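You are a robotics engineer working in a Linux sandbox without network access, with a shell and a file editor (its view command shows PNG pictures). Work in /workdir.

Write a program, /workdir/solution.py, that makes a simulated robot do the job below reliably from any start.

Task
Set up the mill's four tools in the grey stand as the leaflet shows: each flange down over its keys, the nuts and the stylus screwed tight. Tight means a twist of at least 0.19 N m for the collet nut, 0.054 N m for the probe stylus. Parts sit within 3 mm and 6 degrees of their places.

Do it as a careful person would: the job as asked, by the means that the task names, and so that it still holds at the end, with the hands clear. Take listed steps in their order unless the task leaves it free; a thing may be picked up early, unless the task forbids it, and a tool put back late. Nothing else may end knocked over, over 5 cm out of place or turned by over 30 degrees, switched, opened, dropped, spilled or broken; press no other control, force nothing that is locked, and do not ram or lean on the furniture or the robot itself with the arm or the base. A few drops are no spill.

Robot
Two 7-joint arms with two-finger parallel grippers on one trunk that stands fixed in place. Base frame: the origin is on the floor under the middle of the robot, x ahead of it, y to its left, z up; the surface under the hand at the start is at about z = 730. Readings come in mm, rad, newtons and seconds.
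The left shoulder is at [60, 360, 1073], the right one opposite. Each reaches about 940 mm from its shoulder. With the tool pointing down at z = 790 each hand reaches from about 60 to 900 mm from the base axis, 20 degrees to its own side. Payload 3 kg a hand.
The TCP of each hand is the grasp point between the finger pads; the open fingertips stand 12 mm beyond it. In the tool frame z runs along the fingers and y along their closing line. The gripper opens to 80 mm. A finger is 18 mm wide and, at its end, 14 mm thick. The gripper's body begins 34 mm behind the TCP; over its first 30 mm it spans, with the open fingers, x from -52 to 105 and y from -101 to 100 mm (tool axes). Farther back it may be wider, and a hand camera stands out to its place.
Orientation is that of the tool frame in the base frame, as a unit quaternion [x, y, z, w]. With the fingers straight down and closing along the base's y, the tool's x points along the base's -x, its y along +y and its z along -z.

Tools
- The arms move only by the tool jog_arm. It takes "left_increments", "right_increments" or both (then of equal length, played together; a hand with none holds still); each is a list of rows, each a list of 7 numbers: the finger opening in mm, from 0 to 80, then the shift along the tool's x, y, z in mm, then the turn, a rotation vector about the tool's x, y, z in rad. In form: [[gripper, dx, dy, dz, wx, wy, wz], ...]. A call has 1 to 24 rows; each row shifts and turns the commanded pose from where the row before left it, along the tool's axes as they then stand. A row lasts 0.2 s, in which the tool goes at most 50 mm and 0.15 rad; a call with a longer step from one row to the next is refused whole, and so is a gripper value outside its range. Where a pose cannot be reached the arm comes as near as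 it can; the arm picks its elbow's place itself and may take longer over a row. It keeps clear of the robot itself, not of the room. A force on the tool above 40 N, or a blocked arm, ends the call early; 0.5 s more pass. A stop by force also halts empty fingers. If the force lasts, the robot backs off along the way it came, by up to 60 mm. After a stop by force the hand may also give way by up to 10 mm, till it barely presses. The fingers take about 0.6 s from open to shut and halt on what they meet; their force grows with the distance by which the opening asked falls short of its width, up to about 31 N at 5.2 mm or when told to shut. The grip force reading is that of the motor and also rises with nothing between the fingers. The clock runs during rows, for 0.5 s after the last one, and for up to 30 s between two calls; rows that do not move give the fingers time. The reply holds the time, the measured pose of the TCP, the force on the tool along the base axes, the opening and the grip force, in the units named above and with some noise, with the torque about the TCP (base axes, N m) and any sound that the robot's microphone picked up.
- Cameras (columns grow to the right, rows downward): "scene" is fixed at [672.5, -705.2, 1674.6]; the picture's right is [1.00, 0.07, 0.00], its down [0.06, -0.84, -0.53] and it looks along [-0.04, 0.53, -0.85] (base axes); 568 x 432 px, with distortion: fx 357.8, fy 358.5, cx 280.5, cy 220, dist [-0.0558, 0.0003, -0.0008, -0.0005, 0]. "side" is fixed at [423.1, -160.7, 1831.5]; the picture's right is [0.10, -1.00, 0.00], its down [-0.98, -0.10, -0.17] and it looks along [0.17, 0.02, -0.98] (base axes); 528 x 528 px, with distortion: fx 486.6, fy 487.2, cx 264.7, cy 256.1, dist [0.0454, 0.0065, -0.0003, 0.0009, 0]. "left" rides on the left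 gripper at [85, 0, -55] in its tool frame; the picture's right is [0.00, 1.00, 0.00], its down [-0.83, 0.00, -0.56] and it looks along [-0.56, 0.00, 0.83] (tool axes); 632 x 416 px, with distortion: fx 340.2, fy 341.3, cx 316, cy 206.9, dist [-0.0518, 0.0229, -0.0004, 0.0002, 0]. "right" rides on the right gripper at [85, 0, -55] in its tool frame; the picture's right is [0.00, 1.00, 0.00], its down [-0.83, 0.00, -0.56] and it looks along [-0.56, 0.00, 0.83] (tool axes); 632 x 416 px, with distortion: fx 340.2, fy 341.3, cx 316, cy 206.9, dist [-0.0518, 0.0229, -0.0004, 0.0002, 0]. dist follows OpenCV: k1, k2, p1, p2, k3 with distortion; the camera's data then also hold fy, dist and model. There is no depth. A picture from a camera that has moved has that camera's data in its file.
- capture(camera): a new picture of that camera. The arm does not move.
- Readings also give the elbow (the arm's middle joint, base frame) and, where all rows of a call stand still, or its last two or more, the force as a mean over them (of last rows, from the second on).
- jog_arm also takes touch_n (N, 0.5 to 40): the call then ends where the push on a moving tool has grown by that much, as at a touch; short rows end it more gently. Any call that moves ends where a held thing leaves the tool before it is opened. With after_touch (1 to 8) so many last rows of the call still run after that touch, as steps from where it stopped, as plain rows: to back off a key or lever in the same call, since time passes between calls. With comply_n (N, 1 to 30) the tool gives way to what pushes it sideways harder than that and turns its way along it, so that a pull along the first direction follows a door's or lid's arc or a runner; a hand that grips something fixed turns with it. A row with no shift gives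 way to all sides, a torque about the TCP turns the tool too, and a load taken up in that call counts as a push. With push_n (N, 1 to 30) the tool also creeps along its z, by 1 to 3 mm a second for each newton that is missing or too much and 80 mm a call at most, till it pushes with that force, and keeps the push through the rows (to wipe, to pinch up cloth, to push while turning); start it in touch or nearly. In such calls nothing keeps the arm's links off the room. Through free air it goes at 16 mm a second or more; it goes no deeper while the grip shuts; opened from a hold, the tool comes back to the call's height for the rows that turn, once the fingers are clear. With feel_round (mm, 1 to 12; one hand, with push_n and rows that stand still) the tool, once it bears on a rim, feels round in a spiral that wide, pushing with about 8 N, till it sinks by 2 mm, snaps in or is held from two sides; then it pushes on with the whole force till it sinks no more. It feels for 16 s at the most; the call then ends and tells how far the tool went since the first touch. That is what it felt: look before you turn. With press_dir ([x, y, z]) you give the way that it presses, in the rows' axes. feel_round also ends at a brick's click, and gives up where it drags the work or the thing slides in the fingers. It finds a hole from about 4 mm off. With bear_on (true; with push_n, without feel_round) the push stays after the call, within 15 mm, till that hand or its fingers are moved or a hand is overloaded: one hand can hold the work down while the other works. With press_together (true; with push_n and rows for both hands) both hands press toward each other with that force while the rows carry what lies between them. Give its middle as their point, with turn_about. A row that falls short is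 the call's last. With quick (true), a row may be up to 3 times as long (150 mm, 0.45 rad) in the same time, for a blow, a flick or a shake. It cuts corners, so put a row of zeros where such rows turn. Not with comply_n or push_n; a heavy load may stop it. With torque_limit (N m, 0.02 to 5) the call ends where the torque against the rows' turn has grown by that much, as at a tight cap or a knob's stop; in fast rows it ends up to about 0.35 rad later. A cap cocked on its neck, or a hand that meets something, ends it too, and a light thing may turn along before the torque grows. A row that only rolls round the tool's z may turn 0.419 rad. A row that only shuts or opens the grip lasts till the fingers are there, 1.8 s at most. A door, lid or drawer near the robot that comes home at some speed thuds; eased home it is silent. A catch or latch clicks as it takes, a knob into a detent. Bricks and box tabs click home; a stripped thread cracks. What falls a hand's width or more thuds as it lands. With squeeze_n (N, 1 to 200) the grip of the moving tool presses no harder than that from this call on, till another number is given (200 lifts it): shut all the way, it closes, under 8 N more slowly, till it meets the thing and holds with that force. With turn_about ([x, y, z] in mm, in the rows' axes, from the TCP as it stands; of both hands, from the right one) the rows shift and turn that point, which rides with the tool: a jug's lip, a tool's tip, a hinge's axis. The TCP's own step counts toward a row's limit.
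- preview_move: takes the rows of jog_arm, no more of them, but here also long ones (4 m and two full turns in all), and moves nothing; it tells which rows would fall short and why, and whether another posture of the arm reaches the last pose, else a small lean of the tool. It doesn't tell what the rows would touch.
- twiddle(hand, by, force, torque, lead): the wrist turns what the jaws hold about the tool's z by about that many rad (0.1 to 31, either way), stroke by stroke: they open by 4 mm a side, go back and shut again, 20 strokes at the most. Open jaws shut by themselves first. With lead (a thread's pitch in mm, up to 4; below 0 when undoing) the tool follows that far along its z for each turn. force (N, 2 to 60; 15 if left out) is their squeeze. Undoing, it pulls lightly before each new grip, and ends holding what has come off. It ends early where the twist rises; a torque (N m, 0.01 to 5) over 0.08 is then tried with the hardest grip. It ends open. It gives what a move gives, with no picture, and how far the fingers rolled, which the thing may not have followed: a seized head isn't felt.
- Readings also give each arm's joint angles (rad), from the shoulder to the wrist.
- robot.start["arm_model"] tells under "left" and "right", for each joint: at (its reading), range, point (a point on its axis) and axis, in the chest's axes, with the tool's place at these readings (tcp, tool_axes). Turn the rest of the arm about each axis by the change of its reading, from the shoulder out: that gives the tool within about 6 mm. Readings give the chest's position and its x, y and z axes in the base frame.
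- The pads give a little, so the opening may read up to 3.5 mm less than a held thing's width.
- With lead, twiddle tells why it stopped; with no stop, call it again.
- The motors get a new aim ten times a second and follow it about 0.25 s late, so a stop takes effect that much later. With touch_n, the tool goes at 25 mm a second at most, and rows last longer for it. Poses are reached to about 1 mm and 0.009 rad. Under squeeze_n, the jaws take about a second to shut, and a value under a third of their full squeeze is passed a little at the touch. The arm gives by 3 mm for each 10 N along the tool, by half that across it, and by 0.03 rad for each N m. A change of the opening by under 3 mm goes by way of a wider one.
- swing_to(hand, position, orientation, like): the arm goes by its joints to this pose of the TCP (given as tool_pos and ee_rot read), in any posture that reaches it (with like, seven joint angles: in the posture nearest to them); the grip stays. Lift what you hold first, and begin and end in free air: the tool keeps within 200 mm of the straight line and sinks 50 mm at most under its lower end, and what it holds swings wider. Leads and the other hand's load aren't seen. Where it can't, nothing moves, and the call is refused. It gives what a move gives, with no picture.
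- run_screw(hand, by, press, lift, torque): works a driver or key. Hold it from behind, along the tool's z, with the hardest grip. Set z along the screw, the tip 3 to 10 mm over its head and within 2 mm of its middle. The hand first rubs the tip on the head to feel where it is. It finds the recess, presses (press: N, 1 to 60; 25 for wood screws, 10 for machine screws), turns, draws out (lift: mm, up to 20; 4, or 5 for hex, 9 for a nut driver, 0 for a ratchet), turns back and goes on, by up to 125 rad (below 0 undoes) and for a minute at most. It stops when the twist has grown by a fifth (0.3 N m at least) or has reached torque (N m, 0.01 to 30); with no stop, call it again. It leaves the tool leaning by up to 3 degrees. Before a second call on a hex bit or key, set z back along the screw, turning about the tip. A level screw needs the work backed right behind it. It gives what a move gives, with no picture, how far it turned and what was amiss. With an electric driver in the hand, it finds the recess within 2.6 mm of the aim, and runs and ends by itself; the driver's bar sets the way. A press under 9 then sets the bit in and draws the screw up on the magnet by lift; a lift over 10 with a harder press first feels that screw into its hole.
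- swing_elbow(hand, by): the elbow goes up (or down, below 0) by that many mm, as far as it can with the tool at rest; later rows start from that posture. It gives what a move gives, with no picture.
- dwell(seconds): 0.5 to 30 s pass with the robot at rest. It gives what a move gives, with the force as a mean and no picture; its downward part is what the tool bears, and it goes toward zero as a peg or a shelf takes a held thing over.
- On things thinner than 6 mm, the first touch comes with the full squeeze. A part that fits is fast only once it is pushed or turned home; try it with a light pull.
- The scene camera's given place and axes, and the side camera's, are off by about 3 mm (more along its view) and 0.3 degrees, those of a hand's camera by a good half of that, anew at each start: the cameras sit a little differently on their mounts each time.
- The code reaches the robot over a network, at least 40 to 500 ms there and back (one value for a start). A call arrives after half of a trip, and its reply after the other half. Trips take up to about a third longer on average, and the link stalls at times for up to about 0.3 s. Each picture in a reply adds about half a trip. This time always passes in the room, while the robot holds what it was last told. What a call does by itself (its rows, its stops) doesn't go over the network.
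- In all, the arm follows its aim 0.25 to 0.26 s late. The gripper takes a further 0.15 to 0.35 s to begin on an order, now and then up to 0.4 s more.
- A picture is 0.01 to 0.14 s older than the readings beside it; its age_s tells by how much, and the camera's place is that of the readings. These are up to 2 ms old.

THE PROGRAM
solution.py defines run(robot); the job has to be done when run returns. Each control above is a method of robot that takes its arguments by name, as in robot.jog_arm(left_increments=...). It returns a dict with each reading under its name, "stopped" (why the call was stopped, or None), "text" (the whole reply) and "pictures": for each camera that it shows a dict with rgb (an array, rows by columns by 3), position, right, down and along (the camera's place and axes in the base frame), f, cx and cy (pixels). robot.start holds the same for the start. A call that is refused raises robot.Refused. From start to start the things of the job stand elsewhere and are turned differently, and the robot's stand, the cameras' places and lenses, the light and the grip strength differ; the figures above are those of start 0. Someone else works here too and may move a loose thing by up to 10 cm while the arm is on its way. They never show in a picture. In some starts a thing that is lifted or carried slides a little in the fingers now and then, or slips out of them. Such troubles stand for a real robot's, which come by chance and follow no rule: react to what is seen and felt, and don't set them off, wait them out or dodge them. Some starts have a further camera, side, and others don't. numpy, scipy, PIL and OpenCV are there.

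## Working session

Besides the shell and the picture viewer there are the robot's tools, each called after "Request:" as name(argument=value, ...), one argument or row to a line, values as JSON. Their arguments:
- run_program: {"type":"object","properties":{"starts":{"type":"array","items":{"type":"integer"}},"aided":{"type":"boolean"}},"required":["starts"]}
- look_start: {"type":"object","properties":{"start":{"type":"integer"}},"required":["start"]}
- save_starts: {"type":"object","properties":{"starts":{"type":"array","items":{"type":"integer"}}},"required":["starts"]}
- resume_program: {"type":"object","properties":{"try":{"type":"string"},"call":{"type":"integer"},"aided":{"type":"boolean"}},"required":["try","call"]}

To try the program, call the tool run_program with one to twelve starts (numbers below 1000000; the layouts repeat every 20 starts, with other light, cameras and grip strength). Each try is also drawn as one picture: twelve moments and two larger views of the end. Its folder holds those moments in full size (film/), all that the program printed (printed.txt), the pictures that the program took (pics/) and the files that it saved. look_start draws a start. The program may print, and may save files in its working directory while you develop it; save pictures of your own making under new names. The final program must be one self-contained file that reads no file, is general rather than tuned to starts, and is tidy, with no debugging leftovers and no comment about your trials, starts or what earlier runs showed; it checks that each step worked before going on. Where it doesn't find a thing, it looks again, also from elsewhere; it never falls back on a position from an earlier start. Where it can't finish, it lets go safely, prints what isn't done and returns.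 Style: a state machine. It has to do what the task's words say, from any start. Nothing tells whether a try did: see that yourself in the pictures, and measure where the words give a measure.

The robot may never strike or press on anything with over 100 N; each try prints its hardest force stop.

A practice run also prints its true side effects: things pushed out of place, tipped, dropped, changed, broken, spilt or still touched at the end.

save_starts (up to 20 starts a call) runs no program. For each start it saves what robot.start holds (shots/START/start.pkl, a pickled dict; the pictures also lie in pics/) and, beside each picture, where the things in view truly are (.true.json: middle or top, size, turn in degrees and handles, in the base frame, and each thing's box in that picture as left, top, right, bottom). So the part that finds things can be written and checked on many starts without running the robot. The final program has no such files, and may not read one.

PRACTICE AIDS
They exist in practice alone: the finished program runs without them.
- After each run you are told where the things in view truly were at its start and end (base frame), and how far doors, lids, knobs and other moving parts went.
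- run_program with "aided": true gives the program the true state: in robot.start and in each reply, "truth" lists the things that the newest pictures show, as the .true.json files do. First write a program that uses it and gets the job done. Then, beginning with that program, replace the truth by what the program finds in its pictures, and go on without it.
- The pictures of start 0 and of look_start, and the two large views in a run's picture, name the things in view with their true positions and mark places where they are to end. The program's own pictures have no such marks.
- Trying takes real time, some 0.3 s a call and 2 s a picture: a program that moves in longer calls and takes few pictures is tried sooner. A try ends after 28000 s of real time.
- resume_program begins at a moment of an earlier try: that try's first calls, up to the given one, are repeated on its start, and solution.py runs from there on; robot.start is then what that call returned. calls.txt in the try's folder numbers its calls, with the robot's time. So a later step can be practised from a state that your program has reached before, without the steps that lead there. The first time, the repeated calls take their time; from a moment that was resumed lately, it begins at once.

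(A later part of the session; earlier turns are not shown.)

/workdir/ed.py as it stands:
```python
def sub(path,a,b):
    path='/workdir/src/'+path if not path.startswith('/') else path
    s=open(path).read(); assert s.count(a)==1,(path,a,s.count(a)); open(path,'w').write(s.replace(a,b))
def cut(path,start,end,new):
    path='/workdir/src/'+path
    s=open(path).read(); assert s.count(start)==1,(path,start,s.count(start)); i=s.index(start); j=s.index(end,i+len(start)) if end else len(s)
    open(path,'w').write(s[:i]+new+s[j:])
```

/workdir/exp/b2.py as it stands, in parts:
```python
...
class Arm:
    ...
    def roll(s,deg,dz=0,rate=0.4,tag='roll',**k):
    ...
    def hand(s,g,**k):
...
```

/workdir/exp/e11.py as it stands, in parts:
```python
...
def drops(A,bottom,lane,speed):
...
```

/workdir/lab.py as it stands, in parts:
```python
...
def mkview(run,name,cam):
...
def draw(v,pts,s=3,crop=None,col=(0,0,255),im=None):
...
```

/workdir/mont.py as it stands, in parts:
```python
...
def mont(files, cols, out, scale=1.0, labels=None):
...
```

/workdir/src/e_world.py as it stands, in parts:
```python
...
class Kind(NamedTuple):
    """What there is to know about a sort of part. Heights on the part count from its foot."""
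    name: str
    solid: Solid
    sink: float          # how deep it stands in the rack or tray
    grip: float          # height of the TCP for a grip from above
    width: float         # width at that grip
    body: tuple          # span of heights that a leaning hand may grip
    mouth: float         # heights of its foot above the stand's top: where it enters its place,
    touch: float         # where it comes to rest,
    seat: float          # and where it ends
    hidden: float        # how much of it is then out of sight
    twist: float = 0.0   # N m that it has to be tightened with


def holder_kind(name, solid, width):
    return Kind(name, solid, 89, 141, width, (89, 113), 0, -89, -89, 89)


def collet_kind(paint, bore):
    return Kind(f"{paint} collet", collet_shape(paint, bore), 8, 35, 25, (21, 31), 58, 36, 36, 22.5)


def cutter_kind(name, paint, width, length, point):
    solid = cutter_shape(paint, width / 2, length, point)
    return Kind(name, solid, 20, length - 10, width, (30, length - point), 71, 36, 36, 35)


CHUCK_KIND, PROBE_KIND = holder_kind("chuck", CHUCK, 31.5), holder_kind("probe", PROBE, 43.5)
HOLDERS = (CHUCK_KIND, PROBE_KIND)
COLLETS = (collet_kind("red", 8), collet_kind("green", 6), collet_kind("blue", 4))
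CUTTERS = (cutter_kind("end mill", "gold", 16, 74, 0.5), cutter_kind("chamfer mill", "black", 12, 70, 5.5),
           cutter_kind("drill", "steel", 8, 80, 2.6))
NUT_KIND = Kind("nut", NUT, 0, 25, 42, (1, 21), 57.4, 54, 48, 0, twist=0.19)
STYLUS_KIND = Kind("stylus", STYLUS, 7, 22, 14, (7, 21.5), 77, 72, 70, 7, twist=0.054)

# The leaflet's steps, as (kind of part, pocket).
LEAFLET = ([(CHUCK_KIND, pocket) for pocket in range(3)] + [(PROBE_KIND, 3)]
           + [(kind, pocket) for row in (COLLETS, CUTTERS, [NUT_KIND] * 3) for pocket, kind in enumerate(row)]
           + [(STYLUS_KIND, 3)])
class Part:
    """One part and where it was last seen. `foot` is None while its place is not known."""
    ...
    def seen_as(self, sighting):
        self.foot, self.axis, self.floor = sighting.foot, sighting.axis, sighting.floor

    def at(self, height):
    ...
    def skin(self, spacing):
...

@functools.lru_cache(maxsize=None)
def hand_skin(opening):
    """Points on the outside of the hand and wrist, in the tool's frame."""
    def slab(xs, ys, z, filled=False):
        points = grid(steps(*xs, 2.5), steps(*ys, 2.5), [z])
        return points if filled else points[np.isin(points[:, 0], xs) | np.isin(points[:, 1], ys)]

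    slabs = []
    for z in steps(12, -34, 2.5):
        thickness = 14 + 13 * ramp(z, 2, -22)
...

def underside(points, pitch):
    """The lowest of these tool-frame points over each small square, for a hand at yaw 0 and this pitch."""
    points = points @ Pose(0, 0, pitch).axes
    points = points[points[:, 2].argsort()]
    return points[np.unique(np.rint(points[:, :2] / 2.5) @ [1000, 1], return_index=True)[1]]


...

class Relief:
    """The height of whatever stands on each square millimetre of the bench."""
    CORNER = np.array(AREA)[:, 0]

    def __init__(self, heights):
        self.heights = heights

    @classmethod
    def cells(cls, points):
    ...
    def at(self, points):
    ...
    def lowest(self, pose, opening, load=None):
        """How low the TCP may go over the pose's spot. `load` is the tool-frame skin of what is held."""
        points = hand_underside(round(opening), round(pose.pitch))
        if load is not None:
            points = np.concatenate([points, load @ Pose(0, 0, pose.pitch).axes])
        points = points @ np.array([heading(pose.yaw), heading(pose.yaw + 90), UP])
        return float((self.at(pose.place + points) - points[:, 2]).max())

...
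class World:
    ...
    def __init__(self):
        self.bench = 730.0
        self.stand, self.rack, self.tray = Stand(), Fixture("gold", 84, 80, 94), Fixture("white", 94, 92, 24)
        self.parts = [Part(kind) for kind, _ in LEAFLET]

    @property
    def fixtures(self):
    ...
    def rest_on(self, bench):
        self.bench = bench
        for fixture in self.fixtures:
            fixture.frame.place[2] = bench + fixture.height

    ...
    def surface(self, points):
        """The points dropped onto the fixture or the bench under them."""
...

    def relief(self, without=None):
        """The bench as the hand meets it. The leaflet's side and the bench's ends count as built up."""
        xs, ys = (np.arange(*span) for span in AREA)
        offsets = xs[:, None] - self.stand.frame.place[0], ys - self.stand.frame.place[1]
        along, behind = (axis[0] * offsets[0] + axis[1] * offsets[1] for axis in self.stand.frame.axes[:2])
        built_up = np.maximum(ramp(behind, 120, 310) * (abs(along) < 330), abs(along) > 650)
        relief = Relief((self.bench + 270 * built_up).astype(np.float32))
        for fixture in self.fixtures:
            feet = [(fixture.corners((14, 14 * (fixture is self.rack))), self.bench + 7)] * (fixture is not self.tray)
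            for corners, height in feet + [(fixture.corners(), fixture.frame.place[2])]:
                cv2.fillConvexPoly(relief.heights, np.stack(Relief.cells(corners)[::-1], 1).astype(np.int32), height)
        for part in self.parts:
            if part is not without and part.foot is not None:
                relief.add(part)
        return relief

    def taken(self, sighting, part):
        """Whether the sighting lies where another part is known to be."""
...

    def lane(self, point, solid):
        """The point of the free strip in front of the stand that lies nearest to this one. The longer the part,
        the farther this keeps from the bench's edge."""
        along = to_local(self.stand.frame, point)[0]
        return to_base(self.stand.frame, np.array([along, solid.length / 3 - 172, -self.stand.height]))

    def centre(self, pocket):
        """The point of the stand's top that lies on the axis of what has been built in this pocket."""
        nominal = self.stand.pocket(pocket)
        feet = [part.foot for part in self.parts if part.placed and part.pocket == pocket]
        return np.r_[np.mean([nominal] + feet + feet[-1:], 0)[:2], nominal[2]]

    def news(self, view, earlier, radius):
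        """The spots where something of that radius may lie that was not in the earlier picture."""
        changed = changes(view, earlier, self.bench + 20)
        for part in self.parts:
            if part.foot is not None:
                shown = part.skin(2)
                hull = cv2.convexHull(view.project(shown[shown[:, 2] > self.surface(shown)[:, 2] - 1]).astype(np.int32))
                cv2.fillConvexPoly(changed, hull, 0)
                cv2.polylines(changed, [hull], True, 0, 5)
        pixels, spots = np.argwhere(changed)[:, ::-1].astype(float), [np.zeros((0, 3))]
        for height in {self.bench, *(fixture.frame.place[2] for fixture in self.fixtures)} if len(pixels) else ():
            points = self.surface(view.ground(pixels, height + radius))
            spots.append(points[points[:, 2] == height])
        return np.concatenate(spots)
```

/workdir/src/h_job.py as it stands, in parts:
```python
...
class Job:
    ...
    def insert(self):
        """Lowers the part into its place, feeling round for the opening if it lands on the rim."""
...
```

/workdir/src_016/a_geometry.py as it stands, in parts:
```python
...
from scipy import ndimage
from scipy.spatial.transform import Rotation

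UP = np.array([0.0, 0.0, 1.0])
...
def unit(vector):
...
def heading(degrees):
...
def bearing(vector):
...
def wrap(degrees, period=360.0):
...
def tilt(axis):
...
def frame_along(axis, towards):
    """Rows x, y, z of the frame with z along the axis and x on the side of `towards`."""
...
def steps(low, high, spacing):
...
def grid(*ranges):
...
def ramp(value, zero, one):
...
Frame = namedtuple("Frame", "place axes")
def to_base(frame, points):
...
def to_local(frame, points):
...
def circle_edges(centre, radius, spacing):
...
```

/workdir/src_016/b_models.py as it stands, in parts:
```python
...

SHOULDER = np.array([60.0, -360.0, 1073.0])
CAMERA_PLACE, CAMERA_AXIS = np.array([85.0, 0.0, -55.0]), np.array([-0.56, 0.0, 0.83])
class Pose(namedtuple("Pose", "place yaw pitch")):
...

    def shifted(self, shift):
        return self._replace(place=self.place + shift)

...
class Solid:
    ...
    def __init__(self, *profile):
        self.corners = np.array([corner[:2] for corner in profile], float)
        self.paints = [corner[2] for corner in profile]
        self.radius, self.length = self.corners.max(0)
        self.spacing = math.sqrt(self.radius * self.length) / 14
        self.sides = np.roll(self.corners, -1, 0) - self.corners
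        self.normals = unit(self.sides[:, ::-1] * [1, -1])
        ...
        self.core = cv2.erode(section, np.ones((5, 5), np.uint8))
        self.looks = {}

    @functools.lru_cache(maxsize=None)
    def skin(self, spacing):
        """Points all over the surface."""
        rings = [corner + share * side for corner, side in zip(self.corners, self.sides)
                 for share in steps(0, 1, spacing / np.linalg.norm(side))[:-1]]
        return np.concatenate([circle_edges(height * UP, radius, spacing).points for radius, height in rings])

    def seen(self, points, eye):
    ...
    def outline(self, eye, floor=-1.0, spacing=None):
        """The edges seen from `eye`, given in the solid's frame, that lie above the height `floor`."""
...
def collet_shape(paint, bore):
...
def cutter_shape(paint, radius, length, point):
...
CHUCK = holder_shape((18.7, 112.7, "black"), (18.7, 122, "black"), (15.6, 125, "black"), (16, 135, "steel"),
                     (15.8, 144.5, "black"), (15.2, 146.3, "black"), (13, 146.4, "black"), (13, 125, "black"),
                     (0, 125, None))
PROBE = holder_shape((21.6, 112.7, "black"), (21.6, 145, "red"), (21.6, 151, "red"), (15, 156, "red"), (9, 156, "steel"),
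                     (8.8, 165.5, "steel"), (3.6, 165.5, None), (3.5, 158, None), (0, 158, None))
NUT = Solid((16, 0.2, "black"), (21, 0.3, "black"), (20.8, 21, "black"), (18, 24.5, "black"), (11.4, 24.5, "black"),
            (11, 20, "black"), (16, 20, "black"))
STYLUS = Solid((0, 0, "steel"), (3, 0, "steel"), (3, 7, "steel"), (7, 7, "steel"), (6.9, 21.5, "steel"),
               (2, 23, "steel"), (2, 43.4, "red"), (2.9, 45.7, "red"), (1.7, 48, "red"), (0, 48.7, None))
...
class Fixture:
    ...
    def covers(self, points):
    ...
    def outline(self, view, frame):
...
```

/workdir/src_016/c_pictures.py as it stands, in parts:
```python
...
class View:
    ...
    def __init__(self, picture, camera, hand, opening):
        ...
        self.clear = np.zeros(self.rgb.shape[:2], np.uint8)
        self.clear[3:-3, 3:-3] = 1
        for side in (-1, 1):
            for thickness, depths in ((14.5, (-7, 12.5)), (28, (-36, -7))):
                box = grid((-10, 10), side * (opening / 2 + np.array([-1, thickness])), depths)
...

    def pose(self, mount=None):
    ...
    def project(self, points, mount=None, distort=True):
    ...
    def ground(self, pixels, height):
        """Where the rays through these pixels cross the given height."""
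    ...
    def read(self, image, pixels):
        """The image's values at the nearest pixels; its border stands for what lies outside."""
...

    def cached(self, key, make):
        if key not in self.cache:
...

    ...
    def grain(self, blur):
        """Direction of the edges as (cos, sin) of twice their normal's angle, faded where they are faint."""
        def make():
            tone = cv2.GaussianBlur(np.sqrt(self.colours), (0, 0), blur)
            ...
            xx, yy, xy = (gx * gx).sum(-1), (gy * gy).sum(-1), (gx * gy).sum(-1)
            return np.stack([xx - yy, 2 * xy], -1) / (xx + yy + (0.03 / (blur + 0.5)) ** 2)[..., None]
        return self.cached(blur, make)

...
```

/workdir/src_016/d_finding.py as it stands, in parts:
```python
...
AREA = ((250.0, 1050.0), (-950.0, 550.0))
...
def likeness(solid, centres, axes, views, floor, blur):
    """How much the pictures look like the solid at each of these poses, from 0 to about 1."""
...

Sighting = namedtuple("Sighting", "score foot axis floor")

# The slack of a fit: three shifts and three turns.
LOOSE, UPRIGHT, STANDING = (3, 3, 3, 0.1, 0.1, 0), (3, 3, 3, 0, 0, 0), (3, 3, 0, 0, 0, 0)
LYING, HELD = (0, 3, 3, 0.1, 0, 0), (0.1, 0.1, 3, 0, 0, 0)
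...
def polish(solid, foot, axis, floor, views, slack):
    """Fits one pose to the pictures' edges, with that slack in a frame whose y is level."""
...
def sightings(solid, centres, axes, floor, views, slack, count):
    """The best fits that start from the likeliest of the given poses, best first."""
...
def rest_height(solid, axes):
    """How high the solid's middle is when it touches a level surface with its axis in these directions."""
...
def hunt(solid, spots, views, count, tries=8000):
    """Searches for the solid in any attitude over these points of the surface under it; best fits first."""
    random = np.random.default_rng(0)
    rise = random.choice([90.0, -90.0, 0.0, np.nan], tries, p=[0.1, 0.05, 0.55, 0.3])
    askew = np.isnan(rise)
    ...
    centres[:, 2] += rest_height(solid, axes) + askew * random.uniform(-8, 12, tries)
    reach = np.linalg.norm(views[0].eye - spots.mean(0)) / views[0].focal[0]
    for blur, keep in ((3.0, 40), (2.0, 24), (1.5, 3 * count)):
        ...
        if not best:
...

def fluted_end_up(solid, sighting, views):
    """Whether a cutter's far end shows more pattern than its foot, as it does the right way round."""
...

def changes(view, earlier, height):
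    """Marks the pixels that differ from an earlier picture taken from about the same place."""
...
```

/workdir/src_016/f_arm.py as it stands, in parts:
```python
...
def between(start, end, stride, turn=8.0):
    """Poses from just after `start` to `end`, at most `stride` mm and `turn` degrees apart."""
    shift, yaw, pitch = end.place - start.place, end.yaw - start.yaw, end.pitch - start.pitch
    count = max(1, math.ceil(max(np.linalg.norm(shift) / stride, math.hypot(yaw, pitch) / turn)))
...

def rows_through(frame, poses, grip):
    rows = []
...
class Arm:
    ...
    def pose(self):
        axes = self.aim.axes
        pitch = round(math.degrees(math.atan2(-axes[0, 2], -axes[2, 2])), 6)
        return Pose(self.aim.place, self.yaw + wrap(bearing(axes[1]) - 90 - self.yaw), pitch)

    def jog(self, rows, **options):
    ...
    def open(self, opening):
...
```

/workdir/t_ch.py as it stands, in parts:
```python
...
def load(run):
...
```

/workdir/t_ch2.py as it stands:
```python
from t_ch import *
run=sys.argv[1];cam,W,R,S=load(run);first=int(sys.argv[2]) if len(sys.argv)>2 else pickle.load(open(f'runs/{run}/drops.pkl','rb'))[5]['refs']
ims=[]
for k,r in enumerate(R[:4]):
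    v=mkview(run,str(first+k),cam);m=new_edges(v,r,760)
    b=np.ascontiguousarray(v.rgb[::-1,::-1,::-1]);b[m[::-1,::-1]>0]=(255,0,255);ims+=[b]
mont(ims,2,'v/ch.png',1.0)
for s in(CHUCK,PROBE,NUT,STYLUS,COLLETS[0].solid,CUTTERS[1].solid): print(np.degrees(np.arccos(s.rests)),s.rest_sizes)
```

```bash
cd /workdir && cat > /tmp/e1.py <<'EOF'
import sys; sys.path.insert(0,'/workdir')
from ed import *
cut('b_models.py','SHOULDER = np.array','    def shifted(self, shift):','''SHOULDER, REACH = np.array([60.0, -360.0, 1073.0]), 795.0
CAMERA_PLACE, CAMERA_AXIS = np.array([85.0, 0.0, -55.0]), np.array([-0.56, 0.0, 0.83])


def in_reach(points, spare=0.0):
    return np.linalg.norm((points - SHOULDER)[..., :2], axis=-1) < REACH - spare


class Pose(namedtuple("Pose", "place yaw pitch roll", defaults=[0.0])):
    """A pose of the hand. Pitch leans the fingertips away from the camera; roll tips the closing line."""

    @property
    def axes(self):
        """The tool's x, y and z as rows."""
        forward, side = heading(self.yaw), heading(self.yaw + 90)
        cos, sin = math.cos(math.radians(self.roll)), math.sin(math.radians(self.roll))
        up, closing = cos * UP - sin * side, cos * side + sin * UP
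        cos, sin = math.cos(math.radians(self.pitch)), math.sin(math.radians(self.pitch))
        return np.array([-cos * forward - sin * up, closing, sin * forward - cos * up])

''')
sub('b_models.py','''        self.looks = {}

''','''        self.looks = {}
        hull = np.r_[self.corners, self.corners * [-1, 1]]
        hull = hull[ConvexHull(hull).vertices]
        faces = np.roll(hull, -1, 0) - hull
        faces = faces[(faces[:, 1] > -1e-6) & (np.linalg.norm(faces, axis=1) > 0.1 * self.length)]
        self.rests = unit(faces)[:, 0]      # the upward part of its axis in each way that it can lie
        self.rest_shares = np.linalg.norm(faces, axis=1) / np.linalg.norm(faces, axis=1).sum()

''')
sub('a_geometry.py','from scipy.spatial.transform import Rotation','from scipy.spatial import ConvexHull\nfrom scipy.spatial.transform import Rotation')
# pictures
sub('c_pictures.py','''        self.clear[3:-3, 3:-3] = 1
''','''        self.clear[3:-3, 3:-3] = 1
        self.heeded = np.ones_like(self.clear)
''')
sub('c_pictures.py','''        """Direction of the edges as (cos, sin) of twice their normal's angle, faded where they are faint."""
''','''        """Direction of the heeded edges as (cos, sin) of twice their normal's angle, faded where they are faint."""
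''')
sub('c_pictures.py','''            return np.stack([xx - yy, 2 * xy], -1) / (xx + yy + (0.03 / (blur + 0.5)) ** 2)[..., None]
''','''            heeded = cv2.dilate(self.heeded, np.ones((3, 3), np.uint8), iterations=round(blur))
            return np.stack([xx - yy, 2 * xy], -1) * (heeded / (xx + yy + (0.03 / (blur + 0.5)) ** 2))[..., None]
''')
cut('d_finding.py','def changes(view, earlier, height):',None,'''def new_edges(view, earlier, height):
    """Marks the sharp edges that were not in an earlier picture taken from about the same place."""
    def sharpness(tone):
        return np.sqrt(sum(cv2.Sobel(tone, cv2.CV_32F, *order, scale=0.125) ** 2 for order in ((1, 0), (0, 1))).sum(-1))

    rows, columns = view.clear.shape
    pixels = grid(np.arange(rows), np.arange(columns))[:, ::-1].astype(float)
    back = earlier.project(view.ground(pixels, height)).reshape(rows, columns, 2).astype(np.float32)
    before = cv2.remap(earlier.colours, back[..., 0], back[..., 1], cv2.INTER_LINEAR, borderMode=cv2.BORDER_REPLICATE)
    now, before = np.sqrt(view.colours), np.sqrt(before)
    before *= np.median(now / np.maximum(before, 0.05), (0, 1))
    differs = np.maximum(now - cv2.dilate(before, None), cv2.erode(before, None) - now).max(-1) > 0.04
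    fresh = (sharpness(now) > 0.02) & (sharpness(now - before) > 0.02) & (cv2.dilate(differs.astype(np.uint8), None) > 0)
    return fresh * view.clear
''')
# world
cut('e_world.py','def underside(points, pitch):','class Relief:','''@functools.lru_cache(maxsize=None)
def hand_underside(opening, pitch, roll):
    """The hand's lowest point over each small square, at yaw 0."""
    points = hand_skin(opening) @ Pose(0, 0, pitch, roll).axes
    points = points[points[:, 2].argsort()]
    return points[np.unique(np.rint(points[:, :2] / 2.5) @ [1000, 1], return_index=True)[1]]


''')
sub('e_world.py','hand_underside(round(opening), round(pose.pitch))','hand_underside(round(opening), round(pose.pitch), round(pose.roll))')
sub('e_world.py','load @ Pose(0, 0, pose.pitch).axes','load @ pose._replace(yaw=0).axes')
cut('f_arm.py','    shift, yaw, pitch = end.place','def rows_through','''    shift, turns = end.place - start.place, np.subtract(end[1:], start[1:])
    angle = math.hypot(turns[0], turns[1], turns[2]) + 0.4 * min(abs(turns[0]), abs(turns[1])) * bool(start.roll or end.roll)
    count = max(1, math.ceil(max(np.linalg.norm(shift) / stride, angle / turn)))
    return [Pose(start.place + share * shift, *(start[1:] + share * turns)) for share in np.arange(1, count + 1) / count]


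''')
sub('f_arm.py','''        pitch = round(math.degrees(math.atan2(-axes[0, 2], -axes[2, 2])), 6)
        return Pose(self.aim.place, self.yaw + wrap(bearing(axes[1]) - 90 - self.yaw), pitch)
''','''        pitch, roll = np.degrees([math.atan2(-axes[0, 2], -axes[2, 2]), math.asin(axes[1, 2])]).round(6)
        return Pose(self.aim.place, self.yaw + wrap(bearing(axes[1]) - 90 - self.yaw), pitch, roll)
''')
EOF
python /tmp/e1.py && python t_ch2.py 019_start4 && ls runs | tail -30
```

```text
Traceback (most recent call last):
  File "/workdir/t_ch2.py", line 8, in <module>
    for s in(CHUCK,PROBE,NUT,STYLUS,COLLETS[0].solid,CUTTERS[1].solid): print(np.degrees(np.arccos(s.rests)),s.rest_sizes)
                                                                                                             ^^^^^^^^^^^^
AttributeError: 'Solid' object has no attribute 'rest_sizes'. Did you mean: 'rest_shares'?
```

```bash
cd /workdir && sed -i 's/rest_sizes/rest_shares/' t_ch2.py && python t_ch2.py 019_start4 && ls runs | tail -32 | tr '\n' ' '
```

```text
[  0.    75.09 114.84 180.  ] [0.09 0.54 0.22 0.15]
[ 75.09 103.47 131.44 180.  ] [0.55 0.23 0.11 0.1 ]
[180.     0.     1.15  90.55 128.66] [0.37 0.33 0.05 0.21 0.05]
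[ 0.   60.26 90.4  99.39] [0.11 0.15 0.27 0.46]
[115.46 180.     0.    82.02  89.36] [0.06 0.28 0.25 0.29 0.12]
[  0.    90.    90.78 135.52] [0.14 0.41 0.35 0.09]
011_start5 011_start7 012_start1 012_start10 012_start12 012_start13 012_start7 012_start8 012_start9 013_start4 013_start7 014_start4 014_start7 015_start0 016_start1 016_start10 016_start11 016_start12 016_start13 016_start2 016_start3 016_start5 016_start8 016_start9 017_start13 018_start13 019_start0 019_start2 019_start4 019_start7 019_start8 019_start9 
```

View /workdir/v/ch.png

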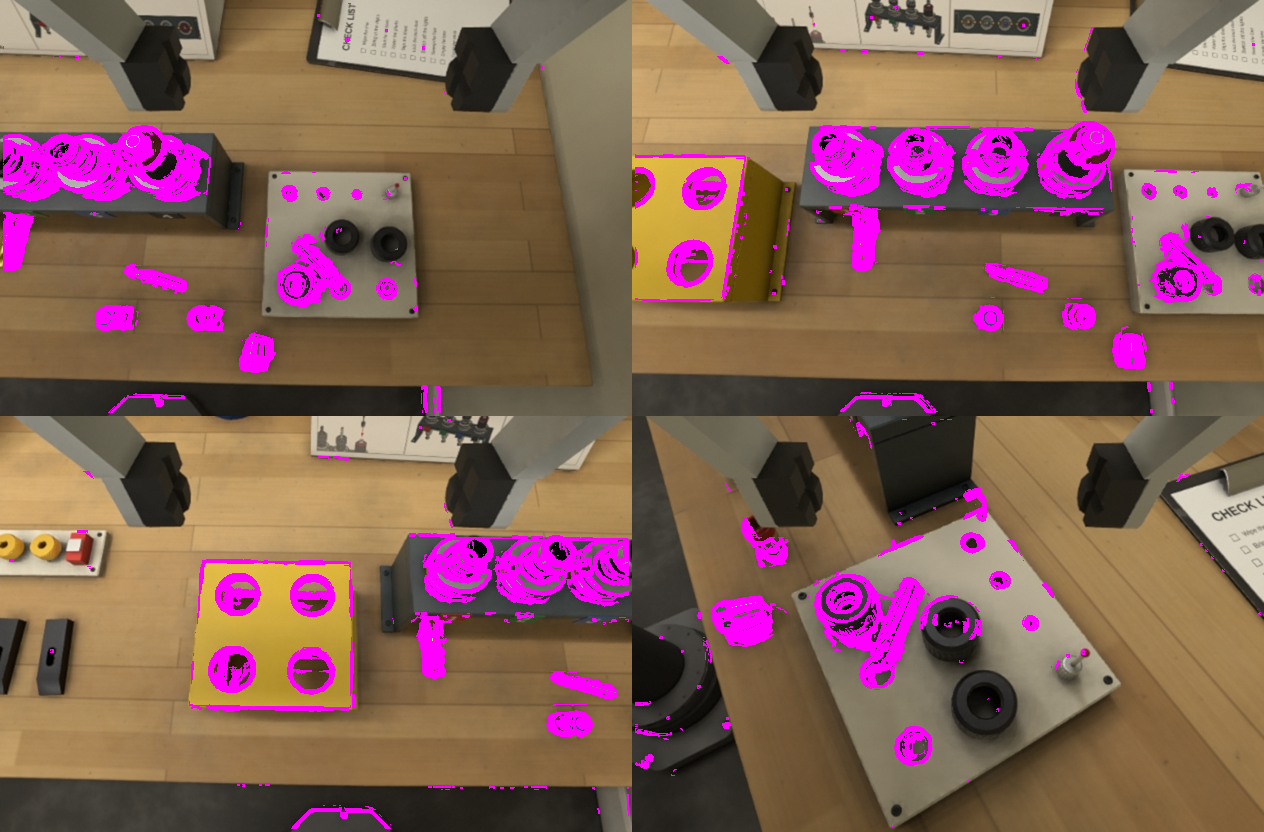

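```bash
cd /workdir && cat > /tmp/e2.py <<'EOF'
import sys; sys.path.insert(0,'/workdir')
from ed import *
cut('e_world.py','    def news(self, view, earlier, radius):',None,'''    def heed_news(self, view, earlier):
        """Makes the view heed only such edges as belong neither to the earlier picture nor to a known part."""
        view.heeded = new_edges(view, earlier, self.bench + 30)
        view.cache.clear()
        for part in self.parts:
            if part.foot is not None:
                shown = part.skin(2)
                shown = shown[(shown - part.foot) @ part.axis > part.floor]
                hull = cv2.convexHull(view.project(shown).round().astype(np.int32))
                cv2.fillConvexPoly(view.heeded, hull, 0)
                cv2.polylines(view.heeded, [hull], True, 0, 5)

    def resting_spots(self, points):
        """Where a thing over these points may rest: on a fixture, on the bench, or on the bench under the stand."""
        under = points[self.stand.covers(points)] * [1, 1, 0] + self.bench * UP
        return np.concatenate([self.surface(points), under])

    def leads(self, part, views):
        """Sightings of the part, best first, wherever the views heed something within the arm's reach."""
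        spots = self.resting_spots(grid(*(np.arange(*span, 3.0) for span in AREA), [0.0]))
        spots = spots[in_reach(spots) & (self.built_up(spots) < 0.5)]
        marked, shown = np.zeros((2, len(spots)))
        for view in views:
            pixels = view.project(spots + part.solid.radius * UP)
            blobs = cv2.morphologyEx(view.heeded, cv2.MORPH_CLOSE, np.ones((9, 9), np.uint8))
            marked += view.read(cv2.morphologyEx(blobs, cv2.MORPH_OPEN, np.ones((3, 3), np.uint8)), pixels)
            shown += view.read(view.clear, pixels)
        spots = spots[(marked > 0) & (marked >= 0.4 * shown)]
        tiles, found = np.rint(spots / 48) @ [1, 100, 10000], []
        for tile in np.unique(tiles):
            here = spots[tiles == tile]
            middle = here.mean(0)
            near = sorted((view for view in views if view.read(view.clear, view.project(middle))),
                          key=lambda view: np.linalg.norm(view.eye - middle))[:3]
            if len(here) > 2 and near:
                found += hunt(part.solid, here, near, 2, 1500 + 15 * len(here))
        return sorted(found, key=lambda sighting: -sighting.score)
''')
cut('e_world.py','    def relief(self, without=None):','        for fixture in self.fixtures:\n            feet','''    def built_up(self, points):
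        """From 0 to 1: how far the points lie on the leaflet's side or at the ends of the bench."""
        along, behind = np.moveaxis(to_local(self.stand.frame, points)[..., :2], -1, 0)
        return np.maximum(ramp(behind, 120, 310) * (abs(along) < 330), abs(along) > 650)

    def relief(self, without=None):
        """The bench as the hand meets it."""
        xs, ys = (np.arange(*span) for span in AREA)
        built_up = self.built_up(grid(xs, ys, [0.0])).reshape(len(xs), len(ys))
        relief = Relief((self.bench + 270 * built_up).astype(np.float32))
''')
cut('d_finding.py','    rise = random.choice(','    reach = np.linalg.norm','''    askew = random.random(tries) < 0.25
    rise = np.where(askew, random.uniform(-0.9, 1, tries), random.choice(solid.rests, tries, p=solid.rest_shares))
    axes = heading(random.uniform(0, 360, tries)) * np.sqrt(1 - rise ** 2)[:, None] + rise[:, None] * UP
    centres = spots[random.integers(len(spots), size=tries)] + random.uniform(-2, 2, (tries, 3)) * [1, 1, 0]
    centres[:, 2] += rest_height(solid, axes) + askew * random.uniform(-8, 12, tries)
''')
EOF
python /tmp/e2.py && cat > t_s.py <<'EOF'
from t_ch import *
import time
KINDS={k.name:k for k,_ in LEAFLET}
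def cases(run):
    cam,W,R,S=load(run);D=pickle.load(open(f'runs/{run}/drops.pkl','rb'))
    for n,rec in enumerate(D):
        W.parts=[]
        for name,foot,axis,floor in rec['parts'][:14]:
            p=Part(KINDS[name]);p.foot,p.axis,p.floor=foot,axis,floor
            if name not in('chuck','probe') and foot is not None and foot[2]>830 : p.foot=None   # pretended
            W.parts.append(p)
        part=Part(KINDS[rec['kind']]);part.pocket=rec['pocket']
        yield n,rec,cam,W,R,part
if __name__=='__main__':
  for run in sys.argv[1:]:
    for n,rec,cam,W,R,part in cases(run):
        V=[mkview(run,str(rec['refs']+k),cam) for k in range(5)]
        t=time.time()
        for v,r in zip(V,R): W.heed_news(v,r)
        L=W.leads(part,V);T=rec['truth'][-1] if rec['truth'] else None
        d=lambda s:np.linalg.norm(s.foot+s.axis*part.solid.length/2-T['centre']) if T else 999
        U=[]
        for s in L:
            if all(np.linalg.norm(s.foot+s.axis*part.solid.length/2-u.foot-u.axis*part.solid.length/2)>20 for u in U): U.append(s)
        print(run[-2:],n,rec['kind'],T and (np.round(T['centre']),T['tilt']),'%.0fs'%(time.time()-t),len(L),' '.join('%.2f(%.0f,t%.0f)'%(s.score,d(s),tilt(s.axis)) for s in U[:4]),flush=True)
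EOF
(python t_s.py 019_start4 019_start9 > /tmp/s1.txt &  python t_s.py 019_start8 > /tmp/s2.txt; wait); cat /tmp/s1.txt /tmp/s2.txt
```

```text
t4 0 red collet (array([ 509., -343.,  747.]), 0) 12s 78 0.51(5,t19) 0.37(174,t168) 0.18(166,t56) 0.17(18,t54)
t4 1 green collet (array([ 467., -406.,  742.]), 83) 19s 103 0.50(1,t84) 0.36(134,t169) 0.29(182,t167) 0.17(74,t16)
t4 2 blue collet (array([ 507., -232.,  747.]), 0) 19s 99 0.55(2,t7) 0.40(283,t176) 0.38(337,t166) 0.37(227,t175)
t4 3 end mill (array([603., -68., 738.]), 90) 15s 124 0.50(5,t82) 0.47(269,t159) 0.46(194,t90) 0.45(192,t96)
t4 4 chamfer mill (array([ 575., -484.,  760.]), 90) 19s 161 0.56(2,t90) 0.44(19,t77) 0.44(170,t54) 0.38(174,t112)
t4 5 drill (array([ 555., -269.,  734.]), 90) 27s 206 0.56(7,t91) 0.40(366,t144) 0.40(232,t87) 0.36(399,t150)
t4 6 nut (array([ 449., -459.,  742.]), 180) 22s 142 0.58(2,t179) 0.35(42,t114) 0.25(65,t69) 0.22(388,t101)
t4 7 nut (array([ 549., -147.,  742.]), 0) 23s 149 0.63(1,t1) 0.59(328,t178) 0.23(313,t154) 0.17(342,t130)
t4 8 nut (array([ 474., -496.,  742.]), 180) 29s 183 0.61(357,t1) 0.60(1,t178) 0.55(58,t178) 0.31(80,t58)
t4 9 stylus (array([ 540., -323.,  737.]), 90) 38s 200 0.45(1,t91) 0.26(139,t168) 0.25(41,t121) 0.24(193,t172)
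t9 0 red collet (array([588., -75., 742.]), 83) 14s 86 0.37(438,t168) 0.33(1,t81) 0.16(236,t137) 0.15(355,t90)
t9 1 green collet (array([ 518., -160.,  747.]), 0) 17s 99 0.52(1,t2) 0.39(351,t170) 0.34(407,t161) 0.23(107,t167)
t9 2 blue collet (array([ 512., -301.,  747.]), 0) 19s 106 0.53(2,t4) 0.43(214,t174) 0.41(161,t176) 0.36(270,t166)
t9 3 end mill (array([ 542., -282.,  738.]), 90) 19s 126 0.58(2,t94) 0.45(461,t175) 0.43(481,t133) 0.43(401,t87)
t9 4 chamfer mill (array([ 519., -221.,  736.]), 90) 20s 136 0.69(2,t91) 0.40(305,t101) 0.38(275,t61) 0.38(306,t64)
t9 5 drill (array([ 559., -173.,  734.]), 90) 30s 212 0.56(2,t91) 0.44(107,t17) 0.35(286,t29) 0.32(355,t38)
t9 6 nut (array([ 515., -188.,  742.]), 0) 23s 156 0.55(1,t1) 0.17(295,t91) 0.15(373,t110) 0.15(390,t101)
t9 7 nut (array([ 815., -225.,  742.]), 180) 24s 158 0.60(12,t176) 0.56(20,t41) 0.56(302,t1) 0.26(453,t90)
t9 8 nut (array([ 909., -370.,  742.]), 180) 24s 160 0.58(169,t177) 0.54(179,t42) 0.53(434,t1) 0.41(191,t177)
t9 9 stylus (array([ 511., -339.,  737.]), 90) 31s 195 0.54(22,t168) 0.33(192,t143) 0.28(2,t106) 0.27(130,t175)
t8 0 red collet (array([617., -66., 747.]), 0) 14s 92 0.35(452,t168) 0.27(3,t14) 0.15(230,t124) 0.14(474,t104)
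t8 1 green collet (array([ 484., -582.,  742.]), 83) 15s 98 0.60(1,t84) 0.38(98,t173) 0.34(71,t161) 0.18(624,t56)
t8 2 blue collet (array([ 511., -348.,  747.]), 0) 18s 122 0.56(1,t5) 0.40(236,t83) 0.40(169,t176) 0.37(223,t166)
t8 3 end mill (array([ 522., -374.,  738.]), 90) 17s 128 0.58(1,t90) 0.48(442,t90) 0.47(493,t76) 0.46(470,t93)
t8 4 chamfer mill (array([ 483., -373.,  736.]), 90) 24s 190 0.57(1,t90) 0.44(126,t128) 0.44(149,t109) 0.34(241,t19)
t8 5 drill (array([ 527., -277.,  734.]), 90) 28s 216 0.56(10,t77) 0.52(347,t37) 0.49(59,t5) 0.43(355,t142)
t8 6 nut (array([430., -65.,  12.]), 180) 18s 127 0.24(811,t93) 0.16(753,t102) 0.16(878,t125) 0.15(866,t137)
t8 7 nut (array([ 529., -245.,  742.]), 180) 23s 148 0.63(1,t179) 0.22(119,t88) 0.18(111,t95) 0.15(425,t103)
t8 8 nut (array([ 449., -374.,  749.]), 157) 31s 195 0.61(151,t179) 0.54(1,t156) 0.31(100,t112) 0.25(64,t94)
t8 9 stylus (array([ 548., -511.,  759.]), 96) 43s 234 0.51(1,t101) 0.30(25,t168) 0.28(104,t127) 0.25(56,t157)
```

```bash
cd /workdir && cat > /tmp/e3.py <<'EOF'
import sys; sys.path.insert(0,'/workdir')
from ed import *
# ---- pictures
sub('c_pictures.py','''    def cached(self, key, make):''','''    def ignore(self, points):
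        """Stops heeding the edges within the outline of these points."""
        hull = cv2.convexHull(self.project(points).round().astype(np.int32))
        cv2.fillConvexPoly(self.heeded, hull, 0)
        cv2.polylines(self.heeded, [hull], True, 0, 5)
        self.cache.clear()

    def cached(self, key, make):''')
# ---- kinds
cut('e_world.py','    mouth: float ','# The leaflet','''    mouth: float         # heights of its foot above the stand's top: where it enters its place,
    caught: float        # under which it stays there when let go,
    touch: float         # where it comes to rest,
    seat: float          # and where it ends
    hidden: float        # how much of it is then out of sight
    twist: float = 0.0   # N m that it has to be tightened with


def collet_kind(paint, bore):
    return Kind(f"{paint} collet", collet_shape(paint, bore), 8, 35, 25, (21, 31), 58, 52, 36, 36, 22.5)


def cutter_kind(name, paint, width, length, point):
    solid = cutter_shape(paint, width / 2, length, point)
    return Kind(name, solid, 20, length - 10, width, (30, length - point), 71, 65, 36, 36, 35)


CHUCK_KIND = Kind("chuck", CHUCK, 89, 141, 31.5, (126, 146), 0, -6, -89, -89, 89)
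PROBE_KIND = Kind("probe", PROBE, 89, 141, 43.5, (126, 151), 0, -6, -89, -89, 89)
HOLDERS = (CHUCK_KIND, PROBE_KIND)
COLLETS = (collet_kind("red", 8), collet_kind("green", 6), collet_kind("blue", 4))
CUTTERS = (cutter_kind("end mill", "gold", 16, 74, 0.5), cutter_kind("chamfer mill", "black", 12, 70, 5.5),
           cutter_kind("drill", "steel", 8, 80, 2.6))
NUT_KIND = Kind("nut", NUT, 0, 25, 42, (1, 21), 57.4, 60, 54, 48, 0, twist=0.19)
STYLUS_KIND = Kind("stylus", STYLUS, 7, 22, 14, (7, 21.5), 77, 75, 72, 70, 7, twist=0.054)

''')
sub('e_world.py','''        self.foot, self.axis, self.floor = sighting.foot, sighting.axis, sighting.floor
''','''        self.foot, self.axis, self.floor, self.slot = sighting.foot, sighting.axis, sighting.floor, None
''')
sub('e_world.py','''        self.parts = [Part(kind) for kind, _ in LEAFLET]
''','''        self.parts = [Part(kind) for kind, _ in LEAFLET]
        self.holes = []      # rims of the holes that the parts stood in
''')
cut('e_world.py','    def lane(self, point, solid):','    def centre(self, pocket):','''    def lane(self, point, solid):
        """The nearest point of the free strip in front of the stand. The longer the part, the farther this keeps
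        from the bench's edge; it also keeps off the tray's rim."""
        frame = self.stand.frame
        spot = to_base(frame, np.array([to_local(frame, point)[0], solid.length / 3 - 172, -self.stand.height]))
        inward = spot + 45 * frame.axes[1]
        return inward if self.tray.covers(inward) else spot

''')
cut('e_world.py','    def heed_news(self, view, earlier):','    def resting_spots','''    def heed_news(self, view, earlier):
        """Makes the view heed only such edges as are not in the earlier picture, nor those of known things."""
        view.heeded = new_edges(view, earlier, self.bench + 30)
        for rim in self.holes:
            view.ignore(rim)
        for part in self.parts:
            if part.foot is not None:
                skin = part.skin(2)
                view.ignore(skin[(skin - part.foot) @ part.axis > part.floor])

''')
s=open('/workdir/src/e_world.py').read()
s+='''
    def close_look(self, part, views):
        """The best sighting of the part about where it is thought to be, in whatever attitude; None if there is none."""
        solid, mounted = part.solid, np.linalg.norm((part.foot - self.centre(part.pocket))[:2]) < 12
        shifts = grid(steps(-10, 10, 2), steps(-10, 10, 2), np.arange(-8, 13, 2) if mounted else [0])
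        found = sightings(solid, part.at(solid.length / 2) + shifts, part.axis, part.floor, views, LOOSE, 3)
        found = [sighting for sighting in found if not self.taken(sighting, part)]
        if not found or found[0].score < SURE or tilt(part.axis) > 5:
            for view, rim in itertools.product(views, self.holes):
                view.ignore(rim)
            spots = part.at(max(part.floor, 0)) + grid(steps(-8, 8, 1), steps(-8, 8, 1), [0])
            if not mounted:
                spots = self.resting_spots(part.middle + grid(steps(-20, 20, 1), steps(-20, 20, 1), [0]))
                spots = spots[np.abs(spots[:, 2] - part.middle[2]) < solid.length / 2 + 30]
            found += [sighting._replace(score=sighting.score * (0.85 if part.floor > 0 else 1.0))
                      for sighting in hunt(solid, spots, views, 4, 8000) if not self.taken(sighting, part)]
        best = max(found, key=lambda sighting: sighting.score, default=None)
        return self.refined(part.kind, best, views) if best and best.score > LIKELY else None

    def refined(self, kind, sighting, views):
        """The sighting set straight, where it is all but upright or at rest on a level surface."""
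        solid, axis = kind.solid, sighting.axis
        middle = sighting.foot + axis * solid.length / 2
        rise = min(solid.rests, key=lambda rise: abs(math.acos(rise) - math.radians(tilt(axis))))
        resting = unit(axis * [1, 1, 0]) * math.sqrt(1 - rise ** 2) + rise * UP
        centres = self.resting_spots(middle[None]) + rest_height(solid, resting[None]) * UP
        centre = min(centres - kind.sink * (sighting.floor > 0) * UP, key=lambda centre: abs(centre[2] - middle[2]))
        if tilt(axis) < 2.5 and abs(centre[2] - middle[2]) > 2:
            return polish(solid, middle - UP * solid.length / 2, UP, sighting.floor, views, UPRIGHT)
        if abs(centre[2] - middle[2]) < 4 and resting @ axis > (0.999 if sighting.floor > 0 else 0.994):
            if abs(rise) > 0.999:
                resting = round(rise) * UP
                sighting = polish(solid, centre - resting * solid.length / 2, resting, sighting.floor, views, STANDING)
            else:
                shifts = grid([0], steps(-3, 3, 1), steps(-8, 8, 1)) @ frame_along(unit(axis * [1, 1, 0]), UP)
                sighting = (sightings(solid, centre + shifts, resting, -1, views, LYING, 2) + [sighting])[0]
        if kind in CUTTERS and sighting.floor < 0 and not fluted_end_up(solid, sighting, views):
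            return sighting._replace(foot=sighting.foot + sighting.axis * solid.length, axis=-sighting.axis)
        return sighting
'''
open('/workdir/src/e_world.py','w').write(s)
sub('d_finding.py','''Sighting = namedtuple("Sighting", "score foot axis floor")
''','''Sighting = namedtuple("Sighting", "score foot axis floor")
SURE, LIKELY = 0.45, 0.31      # scores
''')
sub('d_finding.py','''    random = np.random.default_rng(0)
''','''    if not len(spots):
        return []
    random = np.random.default_rng(0)
''')
sub('b_models.py','''(faces[:, 1] > -1e-6) & (np.linalg.norm(faces, axis=1) > 0.1 * self.length)]''','''(faces[:, 1] > -1e-6) & (np.linalg.norm(faces, axis=1) > 0.2 * self.radius + 0.08 * self.length)]''')
EOF
python /tmp/e3.py && cat > t_s.py <<'EOF'
from t_ch import *
import time
KINDS={k.name:k for k,_ in LEAFLET}
def cases(run):
    cam,W,R,S=load(run);D=pickle.load(open(f'runs/{run}/drops.pkl','rb'))
    P0=S[0]['parts']
    W.holes=[circle_edges(p['foot']+k.sink*UP,k.solid.radius+2,3).points for p,(k,_) in zip(P0,LEAFLET) if k.sink and p['foot'] is not None]
    for n,rec in enumerate(D):
        W.parts=[]
        for name,foot,axis,floor in rec['parts'][:14]:
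            p=Part(KINDS[name]);p.foot,p.axis,p.floor=foot,axis,floor
            if name not in('chuck','probe') and foot is not None and foot[2]>830 : p.foot=None   # pretended
            W.parts.append(p)
        part=Part(KINDS[rec['kind']]);part.pocket=rec['pocket']
        yield n,rec,cam,W,R,part
if __name__=='__main__':
  for run in sys.argv[1:]:
    for n,rec,cam,W,R,part in cases(run):
        V=[mkview(run,str(rec['refs']+k),cam) for k in range(5)]
        t=time.time()
        for v,r in zip(V,R): W.heed_news(v,r)
        L=W.leads(part,V);T=rec['truth'][-1] if rec['truth'] else None
        d=lambda s:np.linalg.norm(s.foot+s.axis*part.solid.length/2-T['centre']) if T else 999
        U=[]
        for s in L:
            if all(np.linalg.norm(s.foot+s.axis*part.solid.length/2-u.foot-u.axis*part.solid.length/2)>20 for u in U): U.append(s)
        f=lambda s:'%.2f(%.1f,t%.0f)'%(s.score,d(s),tilt(s.axis)) if s else 'None'
        out=''
        near=[s for s in U if d(s)<30]
        if near and 'close' in rec:
            try:
                C=[mkview(run,str(rec['close']+k),cam) for k in range(2)];part.seen_as(near[0]);out='CLOSE '+f(W.close_look(part,C))
            except Exception as e: out=repr(e)
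        print(run[-2:],n,rec['kind'],T and (np.round(T['centre']).tolist(),T['tilt']),'%.0fs'%(time.time()-t),len(L),' '.join(f(s) for s in U[:3]),out,flush=True)
EOF
(python t_s.py 019_start4 019_start9 > /tmp/s1.txt &  python t_s.py 019_start8 > /tmp/s2.txt; wait); cat /tmp/s1.txt /tmp/s2.txt
```

```text
t4 0 red collet ([509.0, -343.0, 747.0], 0) 10s 32 0.51(4.8,t19) 0.17(18.5,t54) 0.11(278.9,t135) CLOSE 0.40(0.5,t0)
t4 1 green collet ([467.0, -406.0, 742.0], 83) 17s 67 0.50(1.2,t84) 0.17(76.7,t161) 0.14(478.2,t76) CLOSE 0.49(0.9,t82)
t4 2 blue collet ([507.0, -232.0, 747.0], 0) 17s 57 0.56(3.4,t19) 0.31(178.9,t83) 0.18(400.9,t127) CLOSE 0.43(3.9,t26)
t4 3 end mill ([603.0, -68.0, 738.0], 90) 14s 104 0.50(5.4,t82) 0.39(195.0,t85) 0.38(158.5,t90) CLOSE 0.64(0.7,t90)
t4 4 chamfer mill ([575.0, -484.0, 760.0], 90) 18s 136 0.51(1.1,t89) 0.44(169.6,t54) 0.38(174.4,t112) CLOSE 0.51(0.3,t90)
t4 5 drill ([555.0, -269.0, 734.0], 90) 25s 180 0.56(5.6,t90) 0.40(366.2,t144) 0.35(223.4,t89) CLOSE 0.45(2.1,t90)
t4 6 nut ([449.0, -459.0, 742.0], 180) 18s 100 0.58(1.9,t179) 0.40(41.4,t116) 0.23(66.2,t69) CLOSE 0.55(0.2,t180)
t4 7 nut ([549.0, -147.0, 742.0], 0) 19s 104 0.63(0.7,t1) 0.59(327.5,t178) 0.16(321.4,t130) CLOSE 0.45(0.6,t0)
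t4 8 nut ([474.0, -496.0, 742.0], 180) 25s 154 0.61(357.3,t0) 0.60(0.8,t178) 0.55(57.7,t178) CLOSE 0.46(0.4,t180)
t4 9 stylus ([540.0, -323.0, 737.0], 90) 31s 167 0.45(0.7,t91) 0.25(40.7,t121) 0.23(317.5,t39) CLOSE 0.43(0.6,t90)
t9 0 red collet ([588.0, -75.0, 742.0], 83) 10s 43 0.33(1.2,t81) 0.16(236.1,t137) 0.15(353.8,t90) CLOSE 0.41(0.7,t82)
t9 1 green collet ([518.0, -160.0, 747.0], 0) 11s 51 0.55(0.7,t2) 0.24(111.2,t82) 0.16(348.0,t36) CLOSE 0.40(0.9,t0)
t9 2 blue collet ([512.0, -301.0, 747.0], 0) 13s 54 0.54(1.8,t3) 0.23(243.4,t175) 0.20(139.2,t14) CLOSE 0.40(5.1,t29)
t9 3 end mill ([542.0, -282.0, 738.0], 90) 18s 114 0.58(2.2,t94) 0.35(350.2,t90) 0.35(362.9,t91) CLOSE 0.48(0.7,t90)
t9 4 chamfer mill ([519.0, -221.0, 736.0], 90) 18s 106 0.69(2.0,t91) 0.40(304.8,t101) 0.38(275.0,t61) CLOSE None
t9 5 drill ([559.0, -173.0, 734.0], 90) 25s 178 0.55(3.1,t90) 0.41(105.1,t18) 0.35(286.2,t29) CLOSE 0.61(0.5,t90)
t9 6 nut ([515.0, -188.0, 742.0], 0) 19s 120 0.56(0.9,t1) 0.15(294.7,t90) 0.14(237.7,t119) CLOSE 0.45(0.6,t0)
t9 7 nut ([815.0, -225.0, 742.0], 180) 21s 124 0.59(2.2,t177) 0.56(20.0,t41) 0.55(302.0,t1) CLOSE 0.45(0.7,t180)
t9 8 nut ([909.0, -370.0, 742.0], 180) 19s 126 0.57(169.4,t177) 0.54(179.2,t42) 0.52(433.6,t1) 
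t9 9 stylus ([511.0, -339.0, 737.0], 90) 28s 150 0.54(21.8,t168) 0.28(1.7,t106) 0.27(276.5,t29) CLOSE 0.45(2.0,t83)
t8 0 red collet ([617.0, -66.0, 747.0], 0) 12s 45 0.31(4.5,t14) 0.15(230.1,t124) 0.14(474.4,t104) CLOSE 0.40(0.4,t0)
t8 1 green collet ([484.0, -582.0, 742.0], 83) 12s 52 0.60(0.6,t84) 0.18(623.9,t56) 0.16(668.9,t33) CLOSE 0.64(0.8,t82)
t8 2 blue collet ([511.0, -348.0, 747.0], 0) 15s 72 0.57(1.5,t6) 0.40(235.8,t83) 0.20(188.9,t26) CLOSE 0.43(0.9,t0)
t8 3 end mill ([522.0, -374.0, 738.0], 90) 16s 110 0.58(0.8,t90) 0.43(441.6,t91) 0.39(470.0,t112) CLOSE 0.51(0.3,t90)
t8 4 chamfer mill ([483.0, -373.0, 736.0], 90) 24s 165 0.57(0.7,t90) 0.44(126.4,t128) 0.44(149.0,t109) CLOSE 0.53(0.4,t90)
t8 5 drill ([527.0, -277.0, 734.0], 90) 27s 188 0.55(9.6,t77) 0.52(347.4,t37) 0.50(48.4,t180) CLOSE 0.64(2.2,t90)
t8 6 nut ([430.0, -65.0, 12.0], 180) 14s 80 0.21(811.4,t88) 0.16(752.5,t98) 0.15(787.7,t95) 
t8 7 nut ([529.0, -245.0, 742.0], 180) 20s 97 0.62(0.6,t179) 0.22(118.9,t88) 0.18(110.7,t95) CLOSE 0.53(0.3,t180)
t8 8 nut ([449.0, -374.0, 749.0], 157) 28s 156 0.62(151.3,t179) 0.55(1.1,t158) 0.27(123.5,t73) CLOSE 0.53(0.5,t157)
t8 9 stylus ([548.0, -511.0, 759.0], 96) 38s 209 0.28(103.5,t127) 0.23(253.9,t109) 0.21(171.8,t51) CLOSE None
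```

```bash
cd /workdir && cat > t_c.py <<'EOF'
from t_s import *
ims=[]
for run,k in (('019_start4',2),('019_start9',2),('019_start9',4),('019_start9',9)):
    for n,rec,cam,W,R,part in cases(run):
        if n!=k: continue
        C=[mkview(run,str(rec['close']+k),cam) for k in range(2)];T=rec['truth'][-1];c=np.array(T['centre']);print(run,k,[ (t['centre'],t['tilt']) for t in rec['truth']],[(x['centre'],x['tilt'],x['yaw']) for x in C[0].e['truth'] if np.linalg.norm(np.array(x['centre'])-c)<40])
        s=part.solid;ax=UP
        for v in C:
            fr=Frame(c-ax*s.length/2,frame_along(ax,heading(0)));e=s.outline(to_local(fr,v.eye))
            ims.append(draw(v,to_base(fr,e.points) if T['tilt']<5 else c[None],3,160))
        print(likeness(s,c[None],UP,C,-1,0.7))
mont(ims,4,'v/ch.png',1.0)
EOF
python t_c.py
```

```text
019_start4 2 [([507.0, -232.0, 747.0], 0)] [([507.0, -232.0, 747.0], 0, -114.0)]
[0.35]
019_start9 2 [([512.0, -301.0, 747.0], 0)] [([512.0, -301.0, 747.0], 0, -113.0)]
[0.39]
019_start9 4 [([519.0, -221.0, 736.0], 90)] []
[-0.]
019_start9 9 [([511.0, -339.0, 737.0], 90)] [([511.0, -339.0, 737.0], 90, -175.0)]
[-0.01]
```

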